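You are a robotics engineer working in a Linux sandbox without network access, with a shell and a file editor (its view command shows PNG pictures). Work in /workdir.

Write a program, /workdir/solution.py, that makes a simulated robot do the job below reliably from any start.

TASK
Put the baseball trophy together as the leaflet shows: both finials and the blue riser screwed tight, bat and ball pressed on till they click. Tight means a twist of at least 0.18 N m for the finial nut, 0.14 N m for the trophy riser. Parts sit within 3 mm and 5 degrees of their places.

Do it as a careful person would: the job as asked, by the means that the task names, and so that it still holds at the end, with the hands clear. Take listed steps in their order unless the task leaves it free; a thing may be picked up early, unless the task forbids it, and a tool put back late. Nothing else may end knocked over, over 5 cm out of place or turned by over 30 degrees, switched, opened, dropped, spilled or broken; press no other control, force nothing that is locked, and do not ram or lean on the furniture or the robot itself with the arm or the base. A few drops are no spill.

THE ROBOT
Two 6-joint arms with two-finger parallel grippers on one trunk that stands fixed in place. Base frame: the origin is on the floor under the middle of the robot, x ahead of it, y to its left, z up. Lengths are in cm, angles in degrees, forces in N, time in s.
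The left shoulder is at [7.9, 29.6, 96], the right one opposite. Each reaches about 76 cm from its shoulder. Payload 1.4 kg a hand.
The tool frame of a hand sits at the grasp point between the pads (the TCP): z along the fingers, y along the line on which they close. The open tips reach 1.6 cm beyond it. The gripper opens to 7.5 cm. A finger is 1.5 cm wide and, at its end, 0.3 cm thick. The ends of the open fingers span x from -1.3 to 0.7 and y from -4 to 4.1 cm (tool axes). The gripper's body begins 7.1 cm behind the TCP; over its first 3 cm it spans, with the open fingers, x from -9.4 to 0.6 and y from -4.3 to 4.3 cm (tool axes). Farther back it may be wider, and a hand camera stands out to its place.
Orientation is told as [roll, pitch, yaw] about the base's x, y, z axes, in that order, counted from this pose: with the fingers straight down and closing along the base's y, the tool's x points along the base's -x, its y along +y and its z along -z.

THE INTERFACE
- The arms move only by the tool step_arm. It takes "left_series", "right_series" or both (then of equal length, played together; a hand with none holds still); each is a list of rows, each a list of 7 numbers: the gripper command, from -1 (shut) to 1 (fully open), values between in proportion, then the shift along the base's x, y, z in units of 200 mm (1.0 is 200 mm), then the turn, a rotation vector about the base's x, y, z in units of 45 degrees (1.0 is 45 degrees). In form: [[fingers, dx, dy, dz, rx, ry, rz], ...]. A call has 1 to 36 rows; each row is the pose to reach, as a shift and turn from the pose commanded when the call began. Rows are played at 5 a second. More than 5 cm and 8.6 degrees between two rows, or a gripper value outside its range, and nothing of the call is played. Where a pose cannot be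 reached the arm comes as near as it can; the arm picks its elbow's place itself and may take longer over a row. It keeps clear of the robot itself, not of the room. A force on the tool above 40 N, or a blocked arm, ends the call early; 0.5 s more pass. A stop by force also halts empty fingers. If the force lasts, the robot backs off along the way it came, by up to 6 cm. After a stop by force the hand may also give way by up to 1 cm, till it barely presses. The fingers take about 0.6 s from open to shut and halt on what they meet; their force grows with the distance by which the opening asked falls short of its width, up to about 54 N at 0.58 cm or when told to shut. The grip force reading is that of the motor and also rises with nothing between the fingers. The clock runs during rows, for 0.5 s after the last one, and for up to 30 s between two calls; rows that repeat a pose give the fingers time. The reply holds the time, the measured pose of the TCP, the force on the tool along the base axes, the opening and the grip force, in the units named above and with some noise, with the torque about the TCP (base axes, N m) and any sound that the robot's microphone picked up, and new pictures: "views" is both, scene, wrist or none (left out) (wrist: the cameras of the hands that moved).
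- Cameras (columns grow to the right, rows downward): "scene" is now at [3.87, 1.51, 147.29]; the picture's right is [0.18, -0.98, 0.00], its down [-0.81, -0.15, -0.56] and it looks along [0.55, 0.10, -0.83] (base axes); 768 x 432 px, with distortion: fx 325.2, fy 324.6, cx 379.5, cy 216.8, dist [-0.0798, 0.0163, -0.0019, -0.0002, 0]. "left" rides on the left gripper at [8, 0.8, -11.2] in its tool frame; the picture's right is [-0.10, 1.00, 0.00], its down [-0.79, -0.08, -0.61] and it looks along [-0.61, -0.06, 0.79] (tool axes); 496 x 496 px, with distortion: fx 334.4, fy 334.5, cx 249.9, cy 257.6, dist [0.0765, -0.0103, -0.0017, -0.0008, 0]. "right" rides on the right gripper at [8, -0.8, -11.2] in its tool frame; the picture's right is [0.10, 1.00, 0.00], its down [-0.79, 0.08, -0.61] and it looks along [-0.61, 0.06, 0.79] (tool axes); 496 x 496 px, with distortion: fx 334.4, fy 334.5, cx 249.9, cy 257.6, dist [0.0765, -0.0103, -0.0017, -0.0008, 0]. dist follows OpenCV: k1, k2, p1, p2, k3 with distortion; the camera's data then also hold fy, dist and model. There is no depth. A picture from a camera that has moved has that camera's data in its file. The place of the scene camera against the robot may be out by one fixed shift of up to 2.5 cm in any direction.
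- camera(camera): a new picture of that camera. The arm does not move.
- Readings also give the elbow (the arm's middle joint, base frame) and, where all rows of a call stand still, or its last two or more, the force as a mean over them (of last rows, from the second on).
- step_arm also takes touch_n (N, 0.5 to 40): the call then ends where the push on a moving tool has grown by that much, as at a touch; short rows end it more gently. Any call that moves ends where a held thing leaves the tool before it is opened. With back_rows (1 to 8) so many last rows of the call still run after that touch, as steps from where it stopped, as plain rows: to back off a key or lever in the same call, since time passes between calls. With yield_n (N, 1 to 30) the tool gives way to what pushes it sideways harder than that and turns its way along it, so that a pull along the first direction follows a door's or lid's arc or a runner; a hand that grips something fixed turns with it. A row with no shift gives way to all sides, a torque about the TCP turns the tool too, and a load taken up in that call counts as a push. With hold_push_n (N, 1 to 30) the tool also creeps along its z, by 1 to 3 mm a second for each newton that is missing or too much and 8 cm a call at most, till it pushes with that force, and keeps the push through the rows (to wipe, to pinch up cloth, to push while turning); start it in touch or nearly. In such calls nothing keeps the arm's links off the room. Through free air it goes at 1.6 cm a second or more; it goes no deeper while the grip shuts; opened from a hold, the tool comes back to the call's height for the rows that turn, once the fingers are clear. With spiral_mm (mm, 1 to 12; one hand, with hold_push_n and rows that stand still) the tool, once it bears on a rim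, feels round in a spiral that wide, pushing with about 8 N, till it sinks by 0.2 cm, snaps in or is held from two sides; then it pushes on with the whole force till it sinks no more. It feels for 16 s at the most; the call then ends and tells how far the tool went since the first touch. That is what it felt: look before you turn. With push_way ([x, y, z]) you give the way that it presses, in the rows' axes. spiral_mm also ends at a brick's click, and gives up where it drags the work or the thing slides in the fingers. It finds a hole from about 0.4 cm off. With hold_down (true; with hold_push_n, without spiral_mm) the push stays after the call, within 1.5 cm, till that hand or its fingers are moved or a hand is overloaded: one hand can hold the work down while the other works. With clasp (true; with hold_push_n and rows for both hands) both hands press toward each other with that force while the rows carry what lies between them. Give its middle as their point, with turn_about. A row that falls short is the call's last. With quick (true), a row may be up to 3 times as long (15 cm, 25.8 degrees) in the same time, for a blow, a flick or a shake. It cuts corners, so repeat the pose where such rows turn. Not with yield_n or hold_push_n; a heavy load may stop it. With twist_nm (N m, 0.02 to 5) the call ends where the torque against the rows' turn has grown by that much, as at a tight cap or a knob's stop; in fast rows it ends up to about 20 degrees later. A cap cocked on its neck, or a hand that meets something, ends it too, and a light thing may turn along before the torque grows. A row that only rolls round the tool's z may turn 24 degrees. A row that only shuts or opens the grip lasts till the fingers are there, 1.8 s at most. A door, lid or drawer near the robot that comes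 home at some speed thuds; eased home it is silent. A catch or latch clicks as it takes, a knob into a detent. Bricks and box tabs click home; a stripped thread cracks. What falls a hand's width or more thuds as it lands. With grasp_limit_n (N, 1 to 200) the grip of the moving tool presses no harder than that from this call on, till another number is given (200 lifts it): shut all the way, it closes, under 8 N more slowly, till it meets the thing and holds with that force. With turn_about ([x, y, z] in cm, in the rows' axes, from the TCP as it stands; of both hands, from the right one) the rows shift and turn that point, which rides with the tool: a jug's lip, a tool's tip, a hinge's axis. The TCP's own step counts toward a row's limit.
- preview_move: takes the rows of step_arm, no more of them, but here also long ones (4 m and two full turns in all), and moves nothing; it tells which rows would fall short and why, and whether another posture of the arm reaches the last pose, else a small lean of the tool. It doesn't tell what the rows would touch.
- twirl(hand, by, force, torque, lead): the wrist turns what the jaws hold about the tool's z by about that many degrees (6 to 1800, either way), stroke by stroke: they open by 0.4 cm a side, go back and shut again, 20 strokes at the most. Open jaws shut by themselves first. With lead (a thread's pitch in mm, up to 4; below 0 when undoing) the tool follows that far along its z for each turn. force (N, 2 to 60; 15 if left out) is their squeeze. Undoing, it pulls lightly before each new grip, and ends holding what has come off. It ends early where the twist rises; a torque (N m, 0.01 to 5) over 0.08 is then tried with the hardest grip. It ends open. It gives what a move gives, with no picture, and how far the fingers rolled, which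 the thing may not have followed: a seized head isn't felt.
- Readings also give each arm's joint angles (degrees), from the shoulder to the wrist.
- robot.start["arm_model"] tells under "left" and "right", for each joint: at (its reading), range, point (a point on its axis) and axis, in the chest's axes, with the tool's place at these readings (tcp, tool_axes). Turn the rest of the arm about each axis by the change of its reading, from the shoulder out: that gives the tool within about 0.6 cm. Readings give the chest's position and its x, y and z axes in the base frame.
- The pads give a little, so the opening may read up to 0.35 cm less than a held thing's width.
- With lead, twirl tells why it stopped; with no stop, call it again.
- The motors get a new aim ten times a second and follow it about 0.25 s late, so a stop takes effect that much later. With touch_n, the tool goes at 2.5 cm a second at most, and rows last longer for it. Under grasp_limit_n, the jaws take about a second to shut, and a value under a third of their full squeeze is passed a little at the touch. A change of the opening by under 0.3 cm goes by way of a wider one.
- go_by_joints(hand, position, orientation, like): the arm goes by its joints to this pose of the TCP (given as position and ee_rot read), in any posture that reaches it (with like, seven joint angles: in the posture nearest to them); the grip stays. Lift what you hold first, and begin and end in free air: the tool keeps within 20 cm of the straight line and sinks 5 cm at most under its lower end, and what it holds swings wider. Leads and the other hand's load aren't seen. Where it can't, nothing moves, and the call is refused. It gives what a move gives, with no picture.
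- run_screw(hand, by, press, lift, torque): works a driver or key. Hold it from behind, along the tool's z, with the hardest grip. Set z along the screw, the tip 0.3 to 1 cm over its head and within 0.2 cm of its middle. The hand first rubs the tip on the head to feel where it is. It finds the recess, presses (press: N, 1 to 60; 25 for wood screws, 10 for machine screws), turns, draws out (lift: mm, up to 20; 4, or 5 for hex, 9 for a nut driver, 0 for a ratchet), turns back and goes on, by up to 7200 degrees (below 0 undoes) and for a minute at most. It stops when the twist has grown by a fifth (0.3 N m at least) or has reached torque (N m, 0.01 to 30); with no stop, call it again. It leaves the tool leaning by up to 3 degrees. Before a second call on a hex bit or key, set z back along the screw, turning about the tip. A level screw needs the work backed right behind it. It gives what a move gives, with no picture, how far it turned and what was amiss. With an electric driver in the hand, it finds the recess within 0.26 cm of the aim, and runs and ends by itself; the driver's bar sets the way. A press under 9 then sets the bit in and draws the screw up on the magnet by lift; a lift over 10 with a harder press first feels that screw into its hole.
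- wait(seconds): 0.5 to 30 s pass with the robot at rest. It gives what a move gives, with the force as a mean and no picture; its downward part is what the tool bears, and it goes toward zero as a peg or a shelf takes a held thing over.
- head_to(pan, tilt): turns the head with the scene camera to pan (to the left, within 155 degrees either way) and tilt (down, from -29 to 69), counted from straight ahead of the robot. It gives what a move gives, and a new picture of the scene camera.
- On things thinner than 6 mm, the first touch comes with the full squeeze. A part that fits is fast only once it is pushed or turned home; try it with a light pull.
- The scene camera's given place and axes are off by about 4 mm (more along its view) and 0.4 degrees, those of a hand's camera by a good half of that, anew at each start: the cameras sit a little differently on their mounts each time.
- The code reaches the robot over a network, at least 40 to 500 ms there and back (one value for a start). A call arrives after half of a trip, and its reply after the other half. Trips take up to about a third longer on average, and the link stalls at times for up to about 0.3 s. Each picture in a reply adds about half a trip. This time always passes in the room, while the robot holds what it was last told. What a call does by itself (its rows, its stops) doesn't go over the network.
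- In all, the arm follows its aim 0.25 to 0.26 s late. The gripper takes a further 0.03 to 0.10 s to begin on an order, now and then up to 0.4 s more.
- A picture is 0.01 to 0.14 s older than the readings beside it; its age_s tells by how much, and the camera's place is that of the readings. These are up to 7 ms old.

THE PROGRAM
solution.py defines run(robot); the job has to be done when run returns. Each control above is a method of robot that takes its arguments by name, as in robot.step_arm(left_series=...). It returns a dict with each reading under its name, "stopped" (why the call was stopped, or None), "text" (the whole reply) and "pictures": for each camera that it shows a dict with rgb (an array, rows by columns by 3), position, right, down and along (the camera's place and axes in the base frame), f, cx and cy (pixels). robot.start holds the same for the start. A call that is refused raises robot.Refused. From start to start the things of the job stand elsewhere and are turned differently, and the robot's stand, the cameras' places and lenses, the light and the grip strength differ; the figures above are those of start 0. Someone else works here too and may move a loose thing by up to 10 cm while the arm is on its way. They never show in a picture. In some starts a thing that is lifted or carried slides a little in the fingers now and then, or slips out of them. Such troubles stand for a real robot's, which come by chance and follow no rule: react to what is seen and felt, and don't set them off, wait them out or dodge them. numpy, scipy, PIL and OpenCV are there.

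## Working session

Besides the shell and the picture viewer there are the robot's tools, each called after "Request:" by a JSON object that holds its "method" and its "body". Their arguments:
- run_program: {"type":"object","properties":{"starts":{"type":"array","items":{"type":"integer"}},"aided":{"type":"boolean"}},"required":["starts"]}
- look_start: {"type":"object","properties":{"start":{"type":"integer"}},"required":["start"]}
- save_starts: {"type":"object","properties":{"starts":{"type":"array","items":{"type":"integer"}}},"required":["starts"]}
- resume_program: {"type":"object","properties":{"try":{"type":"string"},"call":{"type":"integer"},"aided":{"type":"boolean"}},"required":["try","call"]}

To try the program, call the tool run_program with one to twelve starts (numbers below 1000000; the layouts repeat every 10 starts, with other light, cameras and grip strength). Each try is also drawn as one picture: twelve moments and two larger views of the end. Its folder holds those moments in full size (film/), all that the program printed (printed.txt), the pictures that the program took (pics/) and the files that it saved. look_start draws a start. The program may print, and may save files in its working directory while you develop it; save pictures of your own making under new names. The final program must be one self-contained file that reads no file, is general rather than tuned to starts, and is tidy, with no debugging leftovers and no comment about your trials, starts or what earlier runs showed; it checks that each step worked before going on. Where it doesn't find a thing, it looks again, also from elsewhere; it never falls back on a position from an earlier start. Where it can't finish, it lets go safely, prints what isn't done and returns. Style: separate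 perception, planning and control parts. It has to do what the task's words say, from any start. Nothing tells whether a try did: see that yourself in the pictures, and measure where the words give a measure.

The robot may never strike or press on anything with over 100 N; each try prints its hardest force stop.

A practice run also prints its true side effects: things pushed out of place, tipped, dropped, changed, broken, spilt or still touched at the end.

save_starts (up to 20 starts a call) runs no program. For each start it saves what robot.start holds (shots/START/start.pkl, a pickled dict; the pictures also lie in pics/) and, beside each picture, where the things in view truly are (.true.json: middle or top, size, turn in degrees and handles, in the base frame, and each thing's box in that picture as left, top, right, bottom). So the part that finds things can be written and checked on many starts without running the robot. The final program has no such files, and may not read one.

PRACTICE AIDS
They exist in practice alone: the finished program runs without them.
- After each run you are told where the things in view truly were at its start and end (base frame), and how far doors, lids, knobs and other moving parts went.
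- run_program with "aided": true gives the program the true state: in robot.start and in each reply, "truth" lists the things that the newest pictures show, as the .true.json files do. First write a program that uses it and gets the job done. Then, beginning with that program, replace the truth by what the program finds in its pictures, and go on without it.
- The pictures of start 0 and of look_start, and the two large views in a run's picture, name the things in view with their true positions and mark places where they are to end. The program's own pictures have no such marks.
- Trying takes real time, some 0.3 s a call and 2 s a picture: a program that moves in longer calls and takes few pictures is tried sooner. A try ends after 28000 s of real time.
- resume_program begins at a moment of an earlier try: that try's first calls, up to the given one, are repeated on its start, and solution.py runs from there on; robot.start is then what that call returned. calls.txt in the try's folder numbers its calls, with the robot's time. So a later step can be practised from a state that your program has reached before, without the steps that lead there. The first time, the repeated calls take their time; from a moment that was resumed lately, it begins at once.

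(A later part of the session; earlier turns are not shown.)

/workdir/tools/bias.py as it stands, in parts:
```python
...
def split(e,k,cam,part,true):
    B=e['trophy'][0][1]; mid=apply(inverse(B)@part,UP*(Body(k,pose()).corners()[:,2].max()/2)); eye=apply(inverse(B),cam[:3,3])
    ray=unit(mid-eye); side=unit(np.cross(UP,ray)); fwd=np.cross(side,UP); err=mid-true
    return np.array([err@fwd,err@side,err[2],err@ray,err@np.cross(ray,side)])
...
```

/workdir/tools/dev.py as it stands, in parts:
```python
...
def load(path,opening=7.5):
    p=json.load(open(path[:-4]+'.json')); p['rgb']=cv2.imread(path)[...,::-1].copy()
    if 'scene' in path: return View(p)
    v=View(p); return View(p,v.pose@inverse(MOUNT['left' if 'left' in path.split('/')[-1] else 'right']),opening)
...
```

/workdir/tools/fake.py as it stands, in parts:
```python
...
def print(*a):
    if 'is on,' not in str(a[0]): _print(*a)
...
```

```bash
cd /workdir && sed -n 1,30p runs/028_start64/trace.txt | cut -c1-220; grep -n "!" runs/028_start64/trace.txt | grep -v "twist\|torque\|heard" | cut -c1-250 | head; echo; grep -h "  ! " runs/02[45]_*/trace.txt | grep -v "heard\|twist\|torque" | cut -c1-220 | head -30
```

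```text
   3   12.0   stock table 73.89 base [53.51 -2.53] 45 e[0.19 0.83] [0.85, 0.87, 0.93, 0.97, 0.97] sla[74.  1.]e[0.13 0.62] col[50. 13.]e[0.03 1.04] col[57. 14.]e[0.34 0.68] bat[42. 13.]e[0.19 0.8 ] bal[ 41. -26.]e[-0.05 
   3   12.0 CALIBRATE right
   5   21.8    sight [0.62, 0.89] base e[ 0.7  -0.64] table 73.81 off [-0.24  0.02  0.09  0.84 -2.2   1.31]
   7   25.7    sight [0.87] base e[ 0.82 -0.53] table 73.82 off [-0.46 -0.42  0.26  1.4  -2.92  0.93]
   9   31.8    sight [0.86] base e[ 0.87 -0.59] table 73.69 off [-0.69 -0.29  0.67  1.   -3.23  0.68]
  12   42.5   stock table 73.69 base [52.83 -1.11] 45 e[ 0.87 -0.59] [0.94, 0.93, 0.96, 0.96] sla[74.  3.]e[ 0.8  -0.77] col[49. 14.]e[ 0.64 -0.3 ] col[56. 15.]e[ 0.96 -0.67] bat[42. 14.]e[ 0.69 -0.55] bal[ 40. -24.]e[ 0
  12   42.5 station ('right', array([ 33.  , -13.5 ,  73.69]))
  12   42.5 CALIBRATE left
  14   50.5    sight [0.3, 0.9] base e[ 0.69 -0.17] table 73.73 off [-0.94  0.26  0.38  3.39 -1.23  2.89]
  16   54.6    sight [0.9] base e[ 0.86 -0.21] table 73.95 off [-1.1  -0.02  0.27  3.69 -1.43  2.94]
  18   59.9    sight [0.91] base e[ 0.86 -0.16] table 73.95 off [-1.19  0.08  0.13  3.73 -1.24  2.99]
  18   59.9 SLIDE base by [-19.83 -12.39   0.  ]
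  18   59.9 TAKE left base [52.84 -1.54] lean 24 ease 4.0 spread 2.6
  20   64.1    sight [0.88] base e[ 0.85 -0.16] table 73.92 off [-1.34  0.16  0.02  3.86 -1.28  2.82]
  22   67.4    sight [0.82] base e[ 0.87 -0.17] table 73.91 off [-1.42  0.17 -0.01  3.96 -1.36  2.66]
  24   72.4    settled [-0.    0.06  0.36 -0.15  0.01  0.  ]
  25   73.9   taken width 0.56 grip [ 1.69 -0.    4.97] axis [-0.41  0.   -0.91]
  28   83.6    ! stopped in row 3 (left hand): the arm was blocked; the commanded pose is now the measured one  F [-1.4, 1.8, 0.1] M [0.03, 0.0, 0.04]
  31   87.8   slid to [ 34.49 -13.78  73.91]
  31   87.8 CALIBRATE left
  33   91.4    sight [0.84] base e[ 0.63 -0.08] table 73.95 off [-1.37  0.15  0.03  4.01 -1.17  2.77]
  35   99.4   stock table 73.95 base [ 34.77 -13.62] 46 e[ 0.63 -0.08] [0.88, 0.9, 0.98, 0.99] sla[74.  2.]e[ 0.78 -0.39] col[49. 14.]e[0.61 0.08] col[56. 15.]e[ 0.94 -0.04] bat[42. 14.]e[ 0.65 -0.18] bal[ 40. -25.]e[ 0.
  35   99.4 TAKE right bat [41.65 14.08] lean 24 ease 4.8 spread 4.4
  38  112.5    locate bat [41.37 14.25 74.57] e[ 0.93 -0.35] [0.91]
  41  117.1    locate bat [41.33 14.27 74.64] e[ 0.97 -0.37] [0.91]
  43  122.4    settled [-0.1   0.03  0.09 -0.14  0.16 -0.12]
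  44  124.6   taken width 1.2 grip [ 1.76 -0.    5.75] axis [-0.4   0.   -0.92]
  46  127.0    grip [ 1.73 -0.02  5.81] axis [-0.41  0.01 -0.91] moved [-0.03 -0.02  0.06] 0.7 [0.92]
  46  127.0 MOUNT bat
  48  134.1    grip [ 1.74 -0.1   5.8 ] axis [-0.4   0.01 -0.92] moved [ 0.01 -0.08 -0.01] 0.3 [0.71]
18:  28   83.6    ! stopped in row 3 (left hand): the arm was blocked; the commanded pose is now the measured one  F [-1.4, 1.8, 0.1] M [0.03, 0.0, 0.04]
171: 179  410.2    !  right hand out of reach, approached as far as the arm can: row 8 (row 8: the arm is stretched; short by 1.1 cm and 0.0 degrees) F [0.2, -1.3, -2.6] M [-0.01, -0.12, 0.03]
172: 182  422.0    !  right hand out of reach, approached as far as the arm can: row 11 (row 11: the arm would meet the robot's body; short by 1.4 cm and 0.0 degrees) F [0.3, 0.1, -0.3] M [0.0, 0.12, -0.01]

 198  513.8    !  left hand out of reach, approached as far as the arm can: row 24 (row 24: the arm can't take that pose from this posture; short by 1.2 cm and 1.0 degrees) F [-0.7, -0.5, 1.2] M [0.07, 0.01, -0.02]
 202  521.2    !  left hand out of reach, approached as far as the arm can: row 4 (row 4: the arm can't take that pose from this posture; short by 0.9 cm and 0.0 degrees) F [0.4, -0.8, 0.3] M [-0.02, -0.07, -0.02]
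 243  552.8    ! stopped in row 9 (right hand): the held thing left the tool; the commanded pose is now the measured one  F [2.4, 1.7, 1.4] M [-0.06, 0.06, 0.01]
 290  784.8    ! stopped in row 9 (right hand): the held thing left the tool; the commanded pose is now the measured one  F [-0.1, -0.3, -0.2] M [-0.04, 0.02, -0.03]
 202  503.9    !  right hand out of reach, approached as far as the arm can: row 8 (row 8: the arm can't take that pose from this posture; short by 0.8 cm and 0.0 degrees) F [-6.0, -3.6, -2.4] M [0.03, -0.08, 0.02]
 666 1617.9    ! stopped in row 1 (right hand): the force on the tool passed its limit at 40 N (the readings are from after the stop); the commanded pose is now the measured one  F [0.4, 1.6, -4.4] M [-0.07, -0.07, 0.03]
  26   82.2    ! stopped in row 18 (left hand): the held thing left the tool; the commanded pose is now the measured one  F [6.7, 0.9, 0.0] M [-0.01, 0.0, -0.06]
 501 1333.8    !  right hand out of reach, approached as far as the arm can: row 17 (row 17: the arm can't take that pose from this posture; short by 1.0 cm and 0.0 degrees) F [-2.6, 0.7, -0.1] M [0.02, 0.06, 0.07]
 615 1329.3    ! stopped in row 24 (left hand): the force on the tool passed its limit at 40 N (the readings are from after the stop); the commanded pose is now the measured one  F [-1.8, -0.6, -1.6] M [-0.05, 0.0, -0.01
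 164  402.0    !  left hand out of reach, approached as far as the arm can: row 8 (row 8: the arm can't take that pose from this posture; short by 1.1 cm and 0.0 degrees) F [-4.5, -0.2, -2.6] M [-0.05, -0.03, -0.03]
 528 1253.1    ! stopped in row 3 (left hand): the held thing left the tool; the commanded pose is now the measured one  F [0.2, -0.5, 0.5] M [-0.01, 0.04, 0.0]
 174  416.0    ! stopped in row 1 (left hand): the held thing left the tool; the commanded pose is now the measured one  F [2.3, -0.3, -0.6] M [0.02, 0.07, 0.01]
  69  190.7    !  right hand out of reach, approached as far as the arm can: row 8 (row 8: the arm can't take that pose from this posture; short by 1.1 cm and 0.0 degrees) F [1.3, 0.2, -1.8] M [0.09, -0.06, 0.08]
 104  271.4    !  left hand out of reach, approached as far as the arm can: row 21 (row 21: the arm can't take that pose from this posture; short by 1.8 cm and 1.0 degrees) F [-3.6, 1.0, 0.0] M [-0.09, -0.22, -0.09]
 172  428.3    ! stopped in row 3 (right hand): the arm was blocked; the commanded pose is now the measured one  F [0.1, -0.7, -2.8] M [0.03, -0.05, -0.01]
 150  371.9    ! stopped in row 3 (left hand): the held thing left the tool; the commanded pose is now the measured one  F [3.3, -0.5, -0.6] M [0.0, 0.02, -0.01]
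 284  728.5    !  right hand out of reach, approached as far as the arm can: row 27 (row 27: the arm can't take that pose from this posture; short by 1.0 cm and 0.0 degrees) F [-2.4, -0.8, 0.3] M [-0.1, 0.01, 0.05]
 180  444.0    !  left hand out of reach, approached as far as the arm can: row 7 (row 7: the arm can't take that pose from this posture; short by 0.6 cm and 2.0 degrees) F [-2.4, -0.6, -4.7] M [0.02, -0.05, 0.09]
```

```bash
cd /workdir && grep -B4 -A2 "passed its limit\|was blocked" runs/02[45]_*/trace.txt | cut -c1-210 | sed 's/runs.//; s/.trace.txt//'; cat > /tmp/q.py <<'EOF'
import pickle,numpy as np,glob
np.set_printoptions(precision=1,suppress=True,linewidth=200)
for f in sorted(glob.glob('/workdir/runs/02[458]_*/log.pkl')):
    L=pickle.load(open(f,'rb'))
    for i,(n,c,k,r) in enumerate(L['calls']):
        if 'from this posture' in r['text']:
            s='left' if 'left_series' in k else 'right'; p=L['calls'][i-1][3]
            print(f[14:25],n,s,len(k[s+'_series']),np.array(p[s+'_position']),np.array(p[s+'_joint angles']).round(),'->',np.array(r[s+'_position']),np.array(r[s+'_joint angles']).round(),[l[55:85] for l in r['text'].splitlines() if 'reach' in l])
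EOF
python3 /tmp/q.py
```

```text
024_start44- 658 1598.2 TAKE right ball [ 40.6  -24.48] lean 16 ease 4.7 spread 7.5
024_start44- 660 1606.2    locate ball [ 40.62 -24.27  74.3 ] e[ 0.58 -0.33] [0.85]
024_start44- 662 1609.7    locate ball [ 40.59 -24.25  74.09] e[ 0.61 -0.35] [0.88]
024_start44- 665 1617.1    settled [ 1.96  0.55  1.18  2.01 -3.81 -1.36]
024_start44: 666 1617.9    ! stopped in row 1 (right hand): the force on the tool passed its limit at 40 N (the readings are from after the stop); the commanded pose is now the measured one  F [0
024_start44- 669 1622.9 TROUBLE the fingers shut to 6.67 cm instead of holding the ball
024_start44- 671 1630.9   stock table 74.14 base [ 33.58 -12.59] 59 e[ 0.22 -0.41] [0.24, 0.26, 0.23, 0.25, 0.2, 0.19, 0.27, 0.32, 0.32, 0.34, 0.23, 0.22, 0.21, 0.21, 0.2, 0.22, 0.21, 0.22, 0.2, 
--
024_start48- 611 1302.5 TROUBLE the riser is not where it was seen
024_start48- 613 1310.2   stock table 73.96 base [43.24 18.97] 87 e[1.46 0.73] [0.25, 0.23, 0.22, 0.22, 0.24, 0.24, 0.31, 0.31, 0.28, 0.28, 0.23, 0.25, 0.24, 0.27, 0.28, 0.27, 0.24, 0.27, 0.24, 0
024_start48- 614 1317.9   stock table 73.96 base [43.24 18.97] 87 e[1.46 0.73] [0.21, 0.21, 0.19, 0.19, 0.21, 0.23, 0.29, 0.3, 0.27, 0.26, 0.24, 0.24, 0.27, 0.32, 0.33, 0.34, 0.29, 0.31, 0.24, 0.
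024_start48- 614 1317.9 TAKE left riser [54.38 23.32] lean 24 ease 2.6 spread 6.3
024_start48: 615 1329.3    ! stopped in row 24 (left hand): the force on the tool passed its limit at 40 N (the readings are from after the stop); the commanded pose is now the measured one  F [-
024_start48- 618 1333.6    locate FAILED [0.06, 0.08, 0.08, 0.08]
024_start48- 618 1333.6 TROUBLE the riser is not where it was seen
--
025_start54- 166  416.9    locate slab [61.78  7.16 74.93] e[ 0.62 -0.66] [0.79, 0.81, 0.73, 0.57, 0.67, 0.61]
025_start54- 168  420.8    locate slab [61.7   7.21 74.94] e[ 0.7  -0.71] [0.89]
025_start54- 169  423.4    settled [ 0.14  0.06  0.15  0.2   0.15 -0.15]
025_start54- 170  424.9   taken width 0.49 grip [1.77 0.   2.46] axis [-0.75  0.   -0.66]
025_start54: 172  428.3    ! stopped in row 3 (right hand): the arm was blocked; the commanded pose is now the measured one  F [0.1, -0.7, -2.8] M [0.03, -0.05, -0.01]
025_start54- 173  429.1    grip [1.62 0.24 2.77] axis [-0.72  0.   -0.69] moved [-0.16  0.24  0.31] 2.8 [0.97]
025_start54- 173  429.1 PUT DOWN
024_start41 198 left 29 [20.9 53.1 98.7] [-56.   2.   0. 100.  69.  92.  -2.] -> [ 38.4 -11.2  98.6] [52. 58.  0. 18. 80. 92.  1.] ['n: row 24 (row 24: the arm can']
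024_start41 202 left 32 [ 38.  -10.7  87.8] [52. 50.  0. 57. 53. 92.  1.] -> [ 38.8 -11.7  95.8] [52. 61.  0. 16. 80. 92.  1.] ["n: row 4 (row 4: the arm can't"]
024_start44 202 right 25 [53.9 -7.7 78.1] [ 24.  59.   0.  62.  40.  79. -35.] -> [54.6 -7.4 93.2] [ 24.  62.   0.  22.  77.  79. -35.] ["an: row 8 (row 8: the arm can'"]
024_start47 501 right 26 [ 22.3 -52.   99.9] [-54.  -1.   0. 100.  69.  89.  -0.] -> [ 62.  -28.   98.7] [ 2. 58.  0. 18. 71. 91.  4.] ['an: row 17 (row 17: the arm ca']
024_start49 164 left 27 [62.7 35.3 77.5] [ -4.  63.   0.  58.  33. 102.  24.] -> [62.8 35.3 93. ] [ -4.  65.   0.  18.  69. 102.  24.] ["n: row 8 (row 8: the arm can't"]
025_start51 173 left 29 [59.4 14.7 78.8] [ 15.  68.   0.  43.  50.  80. -28.] -> [59.8 14.4 87.2] [ 15.  72.   0.  17.  72.  80. -28.] ["n: row 5 (row 5: the arm can't"]
025_start54 69 right 36 [48.3 13.1 84.6] [46. 64.  0. 40. 43. 94.  1.] -> [46.  10.5 99.1] [46. 59.  0. 16. 70. 94.  1.] ["an: row 8 (row 8: the arm can'"]
025_start54 104 left 27 [23.  53.2 99. ] [-53.   0.   0. 102.  64.  90.  -7.] -> [56.9 13.5 93.9] [19. 62.  0. 19. 77. 91. -2.] ['n: row 21 (row 21: the arm can']
025_start58 284 right 29 [ 21.5 -52.1  98.9] [-54.  -1.   0. 102.  68.  90.  -5.] -> [37.  10.9 96.3] [52. 60.  0. 18. 83. 89.  0.] ['an: row 27 (row 27: the arm ca']
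025_start59 180 left 25 [61.6 38.  79.3] [-9. 65.  0. 49. 43. 89.  2.] -> [61.1 37.9 91.4] [-9. 65.  0. 20. 70. 89.  2.] ["n: row 7 (row 7: the arm can't"]
```

```bash
cd /workdir && cat runs/027_start64/printed.txt; ls runs/027_start64/pics | head -40 | tr '\n' ' '; echo; awk '{printf "%s:%s ", $1, $2} NR==70{exit}' runs/027_start64/calls.txt; echo; python3 - <<'EOF'
import pickle,numpy as np
np.set_printoptions(precision=1,suppress=True,linewidth=200)
for f in ('028_start64','025_start54','024_start44'):
    L=pickle.load(open(f'/workdir/runs/{f}/log.pkl','rb')); print(f)
    for n,c,k,r in L['calls'][23:31]:
        rows=k.get('left_series'); print(n,r['clock'],len(rows) if rows else '',np.array(rows[-1])*[1,20,20,20,45,45,45] if rows else '',np.array(r['left_position']),np.array(r['left_force']),np.array(r['left_moment']),r['left_grip_width'],np.array(r['left_joint angles']).round(),(r['stopped'] or '')[:60])
EOF
```

```text
the bat is on, 0.01 cm from home by the camera
the column is on, 0.05 cm from home by the camera
the column is on, 0.03 cm from home by the camera
the slab is on, 0.00 cm from home by the camera
the finial is on, 0.09 cm from home by the camera
the finial is on, 0.00 cm from home by the camera
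the riser is on, 0.00 cm from home by the camera
the ball is on, 0.12 cm from home by the camera
the trophy is put together
000_left.json 000_left.png 000_right.json 000_right.png 000_scene.json 000_scene.png 005_scene.json 005_scene.png 008_right.json 008_right.png 010_right.json 010_right.png 013_right.json 013_right.png 017_scene.json 017_scene.png 020_left.json 020_left.png 022_left.json 022_left.png 025_left.json 025_left.png 027_left.json 027_left.png 030_left.json 030_left.png 047_left.json 047_left.png 050_scene.json 050_scene.png 054_right.json 054_right.png 058_right.json 058_right.png 063_right.json 063_right.png 066_right.json 066_right.png 068_right.json 068_right.png 
1:5.4 2:10.8 3:12.0 4:21.1 5:21.9 6:25.0 7:25.8 8:31.1 9:31.9 10:40.0 11:41.8 12:42.9 13:50.2 14:51.0 15:54.4 16:55.2 17:59.6 18:60.4 19:63.8 20:64.6 21:67.2 22:67.9 23:70.3 24:72.9 25:74.5 26:81.3 27:82.5 28:84.0 29:85.2 30:86.6 31:87.8 32:89.6 33:90.6 34:93.6 35:94.4 36:101.4 37:102.5 38:111.9 39:114.9 40:115.6 41:117.0 42:119.4 43:120.1 44:122.8 45:125.2 46:126.8 47:127.6 48:133.9 49:134.7 50:137.1 51:137.9 52:140.2 53:141.0 54:143.4 55:144.2 56:145.7 57:146.9 58:148.0 59:149.4 60:150.2 61:156.4 62:157.5 63:166.3 64:168.7 65:169.5 66:172.0 67:172.8 68:175.1 69:177.5 70:178.9 
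028_start64
24 72.4 10 [-0.3 -0.1 -0.1 -0.4  0.2  0.1 -0. ] [53.3 -2.9 79.7] [-0.9  1.8  4.9] [ 0.   0.2 -0.1] 2.56 [ 35.  62.   0.  53.  36.  87. -13.] 
25 73.9 4 [-1.  0.  0.  0.  0.  0.  0.] [53.4 -3.  79.8] [-0.9  1.9  7.2] [-0.   0.2 -0.1] 0.56 [ 35.  62.   0.  53.  36.  87. -13.] 
26 80.8 31 [ -1.  -23.5 -14.6   1.3  -4.5   4.9  -3.3] [ 34.9 -15.3  80.2] [3.4 8.6 3.2] [-0.1 -0.1  0.1] 0.57 [ 60.  50.   0.  76.  24. 102.  11.] 
27 82.0 3 [-1.  -2.2  0.  -0.   0.1  4.4 -2.4] [ 34.4 -15.6  80.2] [7.9 6.5 2.6] [-0.1 -0.2  0.1] 0.57 [ 61.  50.   0.  76.  24. 101.  11.] 
28 83.6 3 [-1.  -1.7  0.4  0.   0.4  3.8 -1.8] [ 34.3 -15.3  80.2] [-1.4  1.8  0.1] [0. 0. 0.] 0.57 [ 60.  50.   0.  76.  25. 100.  11.] stopped in row 3 (left hand): the arm was blocked; the comma
29 84.8 3 [-1.  0.  0.  0.  0.  0.  0.] [ 34.3 -15.3  80.3] [0.1 3.1 0.7] [-0.1 -0.   0. ] 0.57 [ 60.  50.   0.  76.  25. 100.  11.] 
30 86.0 2 [-0.3  0.   0.   0.   0.   0.   0. ] [ 34.2 -15.4  80.3] [2.  0.  0.5] [0.1 0.1 0. ] 2.63 [ 60.  50.   0.  76.  25. 100.  11.] 
31 87.8 6 [-0.3  0.1 -0.3  7.3 -1.2 -1.   0.1] [ 34.3 -15.5  85.3] [ 0.6  0.1 -2.8] [-0.  -0.1 -0. ] 2.66 [ 60.  47.   0.  70.  35. 100.  11.] 
025_start54
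24 72.7 10 [-0.3  0.1 -0.1 -0.1 -0.2 -0.2  0.1] [53.5 -2.9 79.8] [ 4.4 -2.2  7. ] [ 0.1  0.1 -0. ] 2.62 [ 35.  63.   0.  51.  37.  87. -13.] 
25 75.3 10 [-0.3 -0.2  0.1 -0.1  0.1  0.  -0.1] [53.3 -2.7 79.8] [ 3.8 -1.7  7.9] [ 0.1  0.1 -0.1] 2.62 [ 35.  63.   0.  52.  38.  87. -13.] 
26 76.8 4 [-1.  0.  0.  0.  0.  0.  0.] [53.3 -2.8 79.8] [ 4.8 -2.2  9.2] [-0.   0.2 -0.1] 0.56 [ 35.  63.   0.  52.  37.  87. -13.] 
27 83.7 31 [ -1.  -23.5 -15.    1.3  -4.8   4.8  -3.2] [ 33.3 -16.2  80.2] [ 3.3 10.4  1.8] [-0.1 -0.  -0.1] 0.53 [61. 50.  0. 75. 25. 99. 11.] 
28 85.1 4 [-1.   4.2  1.3  1.2  0.6 -7.2  3.4] [ 33.6 -15.9  80.3] [0.7 0.  0.9] [0.  0.1 0. ] 0.53 [ 61.  50.   0.  76.  25. 100.  11.] 
29 86.3 2 [-0.3  0.   0.   0.   0.   0.   0. ] [ 33.6 -16.   80.3] [ 0.3 -0.6  0.7] [0.1 0.  0. ] 2.63 [ 61.  50.   0.  76.  25. 100.  11.] 
30 88.0 6 [-0.3  0.4 -0.2  7.4 -1.2 -1.4  0.4] [ 33.8 -16.   85. ] [ 0.  -0.2 -3.4] [-0.1 -0.   0. ] 2.63 [ 61.  47.   0.  71.  33. 100.  11.] 
31 89.0 2 [-0.3 -0.4 -0.1  0.8 -0.4  0.4  0.4] [ 33.5 -16.1  85.8] [ 1.8 -1.4 -2.8] [-0.1 -0.  -0.1] 2.63 [ 61.  46.   0.  70.  34. 100.  11.] 
024_start44
24 75.3 10 [-0.3 -0.1  0.1 -0.3  0.1  0.3 -0.1] [53.  -2.9 79.8] [-0.9  0.7  4.3] [ 0.1  0.1 -0.1] 2.58 [ 35.  62.   0.  54.  36.  87. -12.] 
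25 76.9 4 [-1.  0.  0.  0.  0.  0.  0.] [53.2 -2.9 79.8] [ 1.9 -0.9  6.6] [ 0.   0.1 -0.1] 0.51 [ 35.  62.   0.  54.  36.  88. -12.] 
26 84.0 32 [ -1.  -24.1 -14.4   1.2  -4.3   4.6  -3. ] [ 34.3 -14.   80.2] [ 6.8 11.2  2.1] [ 0.  -0.   0.1] 0.52 [ 60.  49.   0.  78.  26. 103.  12.] 
27 85.3 3 [-1.  -1.9 -0.8 -0.  -1.4  2.8 -2.3] [ 33.7 -14.4  80.2] [7.  9.1 3.5] [-0.1 -0.1  0.1] 0.52 [ 61.  49.   0.  78.  26. 102.  12.] 
28 86.5 3 [-1.  -1.9 -0.7 -0.  -1.4  3.  -2.4] [ 32.6 -15.1  80.2] [ 8.1 10.3  9.4] [ 0.  -0.2  0.1] 0.51 [ 62.  49.   0.  78.  26. 100.  12.] 
29 87.8 3 [-1.  -0.8 -0.1 -0.1 -0.8  1.7 -0.9] [ 32.4 -15.3  80.2] [13.5  4.4  6.9] [ 0.1 -0.1  0.1] 0.52 [ 62.  49.   0.  78.  26. 100.  12.] 
30 89.4 5 [ -1.    8.7   3.5   1.4   5.7 -14.2   9.2] [ 32.9 -14.6  80.3] [0.3 2.7 0.7] [-0.1  0.1  0.1] 0.52 [ 61.  49.   0.  78.  26. 101.  12.] 
31 90.6 2 [-0.3  0.   0.   0.   0.   0.   0. ] [ 32.8 -14.7  80.2] [-0.6  3.1 -0.6] [0.1 0.  0. ] 2.66 [ 61.  49.   0.  78.  26. 101.  12.] 
```

```bash
cd /workdir && python3 - <<'EOF'
import glob,os
rows=[l.split() for l in open('runs/027_start64/calls.txt') if l.split() and l.split()[0].isdigit()]
t=0; out=[]
for r in rows:
    d=float(r[1])-t; t=float(r[1])
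    out.append(('\nH%s@%d '%(r[0],t) if 'head' in r[3] else '%.1f'%d))
print(' '.join(out)[:6000])
EOF
head -3 runs/027_start64/calls.txt; ls runs/027_start64/film
```

```text
5.4 5.4 
H3@12  9.1 0.8 3.1 0.8 5.3 0.8 8.1 1.8 
H12@42  7.3 0.8 3.4 0.8 4.4 0.8 3.4 0.8 2.6 0.7 2.4 2.6 1.6 6.8 1.2 1.5 1.2 1.4 1.2 1.8 1.0 3.0 0.8 7.0 
H37@102  9.4 3.0 0.7 1.4 2.4 0.7 2.7 2.4 1.6 0.8 6.3 0.8 2.4 0.8 2.3 0.8 2.4 0.8 1.5 1.2 1.1 1.4 0.8 6.2 
H62@157  8.8 2.4 0.8 2.5 0.8 2.3 2.4 1.4 0.8 5.7 0.8 2.4 0.8 2.3 0.8 2.3 0.8 2.2 0.7 3.6 0.7 2.1 0.8 1.4 1.2 1.5 0.8 6.6 
H91@218  6.9 0.8 1.3 2.4 0.8 2.3 2.5 1.4 0.8 2.7 0.7 2.7 1.2 1.2 1.6 6.8 
H108@255  9.1 2.2 0.8 2.3 0.8 2.3 2.2 1.4 0.8 5.7 0.8 2.5 0.8 2.4 0.8 2.6 0.8 2.3 0.8 3.4 0.8 2.3 0.8 1.4 1.2 1.5 0.8 6.3 
H137@316  10.1 1.4 0.8 2.6 0.8 2.4 2.0 4.4 1.2 1.2 1.6 6.8 
H150@352  9.2 2.5 0.8 3.1 0.8 2.8 2.6 2.6 1.6 1.7 1.2 0.7 2.9 1.1 7.9 2.6 0.7 1.1 0.8 1.1 1.2 1.4 3.9 
H174@408  6.8 0.8 2.4 0.8 2.5 2.2 1.6 1.4 0.9 0.8 6.0 0.7 2.5 0.8 2.5 0.7 2.5 0.7 1.9 0.8 1.4 1.2 1.4 0.8 5.9 
H200@459  9.1 2.4 0.8 2.3 0.8 2.3 2.3 1.4 0.8 6.4 0.7 2.5 0.8 2.5 0.7 2.5 0.8 1.5 1.2 1.6 0.8 8.8 0.8 5.4 0.7 2.6 1.6 2.2 5.4 1.0 3.3 2.3 5.8 1.0 3.3 2.4 5.0 1.0 3.4 2.2 5.8 1.0 0.8 3.7 2.2 5.2 1.0 3.4 2.2 4.6 1.0 3.4 2.2 4.6 1.0 3.4 2.2 5.4 1.0 0.8 3.7 2.2 5.4 1.0 3.4 2.2 5.8 1.0 0.8 3.9 1.2 1.2 1.2 1.6 1.2 1.2 1.2 1.2 1.3 1.2 1.2 1.2 1.2 1.2 2.4 1.2 1.2 1.3 1.4 1.2 1.2 1.2 1.3 1.2 1.2 1.0 1.6 0.8 5.8 
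H300@688  8.3 0.8 2.3 0.8 2.3 2.4 1.3 0.8 6.0 0.7 2.5 0.8 2.6 0.7 2.5 0.8 1.7 1.1 1.6 0.8 9.2 0.8 5.8 0.7 5.9 1.6 2.2 4.2 1.0 3.4 2.1 4.3 0.9 3.4 2.4 4.6 1.0 3.4 2.2 6.2 1.4 0.8 3.7 2.2 5.0 1.0 3.4 2.2 4.2 1.0 3.3 2.2 4.2 1.0 3.4 2.2 5.0 1.8 0.8 3.8 2.1 5.9 1.0 3.3 2.2 3.9 0.8 0.8 7.2 1.2 1.2 1.1 1.4 1.2 1.2 1.2 1.2 1.1 1.2 1.2 1.2 1.2 1.1 2.4 1.2 1.2 1.2 1.3 1.2 1.2 1.2 1.2 1.1 1.2 1.2 1.2 1.0 1.6 0.8 5.8 
H401@917  6.3 0.8 2.5 0.8 2.3 2.2 1.4 0.8 5.6 0.7 2.6 0.8 2.5 0.8 2.3 0.8 1.6 1.1 1.8 0.8 9.6 0.7 6.7 0.7 2.7 1.6 1.7 4.7 1.0 3.3 2.5 4.6 1.4 3.4 2.0 5.0 1.1 3.4 1.8 5.5 1.0 0.8 5.1 2.1 5.0 1.0 0.8 4.0 1.2 1.2 1.2 1.1 1.2 1.2 1.2 1.2 1.2 1.1 2.4 1.2 1.2 1.2 1.4 1.1 1.2 1.2 1.2 1.1 1.0 1.6 0.8 5.9 
H474@1075  6.6 0.8 2.5 0.8 2.4 1.7 1.4 0.8 5.0 0.7 2.6 0.8 2.6 0.7 2.4 0.8 1.7 1.2 1.2 1.5 0.8 7.7
1 5.4 s step_arm
2 10.8 s step_arm
3 12.0 s head_to
00_0s.png
01_50s.png
02_94s.png
03_149s.png
04_207s.png
05_316s.png
06_434s.png
07_615s.png
08_688s.png
09_855s.png
10_967s.png
11_1122s.png
```

```bash
cd /workdir && cat > solution.py <<'EOF'
def run(robot):
    print(robot.start["text"][:900])
EOF
sed -n 160,174p runs/027_start64/calls.txt | tr '\n' ';'
```

```text
160 380.5 s step_arm;161 381.7 s step_arm;162 382.4 s step_arm;163 385.3 s step_arm;164 386.4 s step_arm;165 394.3 s step_arm;166 396.9 s step_arm;167 397.6 s step_arm;168 398.7 s step_arm;169 399.5 s step_arm;170 400.6 s step_arm;171 401.8 s step_arm;172 403.2 s step_arm;173 407.1 s step_arm;174 408.2 s head_to;
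```

Request:
{"method": "resume_program", "body": {"try": "027_start64", "call": 168}}

```text
start 64: the program ran to its end; ended at 399 s after 0 calls; force stops 1, the hardest at 59 N; side effects: trophy deck is still touched; picture: runs/030_start64/film.png
truly, at the start (base frame, cm): trophy base middle [53.7, -1.7, 81.0], turned -135.0 degrees; trophy column middle [50.0, 13.7, 78.0], turned -172.0 degrees; trophy column middle [57.1, 14.7, 78.0], turned 78.0 degrees; marble slab middle [74.6, 1.8, 75.3], turned -7.0 degrees; little bat middle [42.3, 13.9, 77.6], turned -167.0 degrees; finial nut middle [37.1, 6.1, 75.7], turned 67.0 degrees; finial nut middle [32.2, -0.8, 75.7], turned -121.0 degrees; trophy riser middle [41.3, -32.9, 76.2], turned -83.0 degrees; trophy ball middle [41.2, -24.6, 76.9], turned 138.0 degrees; leaflet middle [70.8, -24.5, 87.3], turned -138.0 degrees
truly, at the end (base frame, cm): trophy base middle [34.8, -14.3, 81.0], turned -136.0 degrees; trophy column middle [39.0, -10.3, 81.2], turned 172.0 degrees; trophy column middle [30.6, -18.4, 81.2], turned 43.0 degrees; marble slab middle [29.9, -43.5, 81.7], turned -77.0 degrees; little bat middle [34.8, -14.3, 80.8], turned 177.0 degrees; finial nut middle [37.1, 6.1, 75.7], turned 67.0 degrees; finial nut middle [32.2, -0.8, 75.7], turned -121.0 degrees; trophy riser middle [41.3, -32.9, 76.2], turned -83.0 degrees; trophy ball middle [41.2, -24.6, 76.9], turned 138.0 degrees
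clock: 398.7
left_position: [22.85, 52.76, 99.14]
left_ee_rot: [1.7, -13.3, 45.8]
left_force: [-0.5, -0.1, -0.3]
left_moment: [0.02, 0.0, 0.03]
left_grip_width: 7.48
left_gripper_force: 0.0
left_joint angles: [-52.4, -0.5, 0.0, 101.7, 65.3, 90.1, -6.4]
left_elbow: [7.06, 31.27, 122.29]
right_position: [28.84, -43.53, 83.92]
right_ee_rot: [-4.2, -43.7, -30.3]
right_force: [5.1, -2.4, -1.8]
right_moment: [0.26, 0.5, -0.04]
right_grip_width: 0.47
right_gripper_force: 56.9
right_joint angles: [-26.9, -16.3, 0.0, 162.4, -9.5, 96.6, 2.5]
right_elbow: [1.11, -27.3, 121.03]
right joints allow a turn about the tool's z of: [100.0, -120.0]
chest position: [0.01, 0.01, 96.01]
chest axes: [[1.0, 0.0, 0.0], [0.0, 1.0, 0.0], [0.0, 0.0, 1.0]]
head pan, tilt: [0.0, 55.1]
stops so far: 1, the hardest at 59 N
stopped in row 2 (right hand): the force on the tool passed its limit at 59 N (the readings are f
```

```bash
cd /workdir && for L in 0 1 2 3 4 5 6 7 8 9; do timeout 200 python3 tools/fake.py $L; done > /tmp/fake_before.txt 2>&1 &
cd /workdir && sleep 200; cp -r src /tmp/src_before; wait; grep -c . /tmp/fake_before.txt; grep "clock\|===" /tmp/fake_before.txt
```

```text
205
=== layout 0
  clock 1143 calls 480 pics 121 cpu 18 hits set()
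=== layout 1
  clock 1159 calls 480 pics 121 cpu 18 hits set()
=== layout 2
  clock 1308 calls 540 pics 141 cpu 22 hits {('slab', 6, 'finial')}
=== layout 3
  clock 1225 calls 508 pics 131 cpu 21 hits set()
=== layout 4
  clock 1201 calls 484 pics 119 cpu 18 hits {('table', 3, 'slab'), ('tall', 5), ('table', 3, None)}
=== layout 5
  clock 1159 calls 479 pics 121 cpu 20 hits set()
=== layout 6
  clock 1148 calls 479 pics 121 cpu 19 hits set()
=== layout 7
  clock 1227 calls 508 pics 131 cpu 21 hits set()
=== layout 8
  clock 1213 calls 507 pics 131 cpu 19 hits set()
=== layout 9
  clock 1273 calls 525 pics 136 cpu 21 hits set()
```

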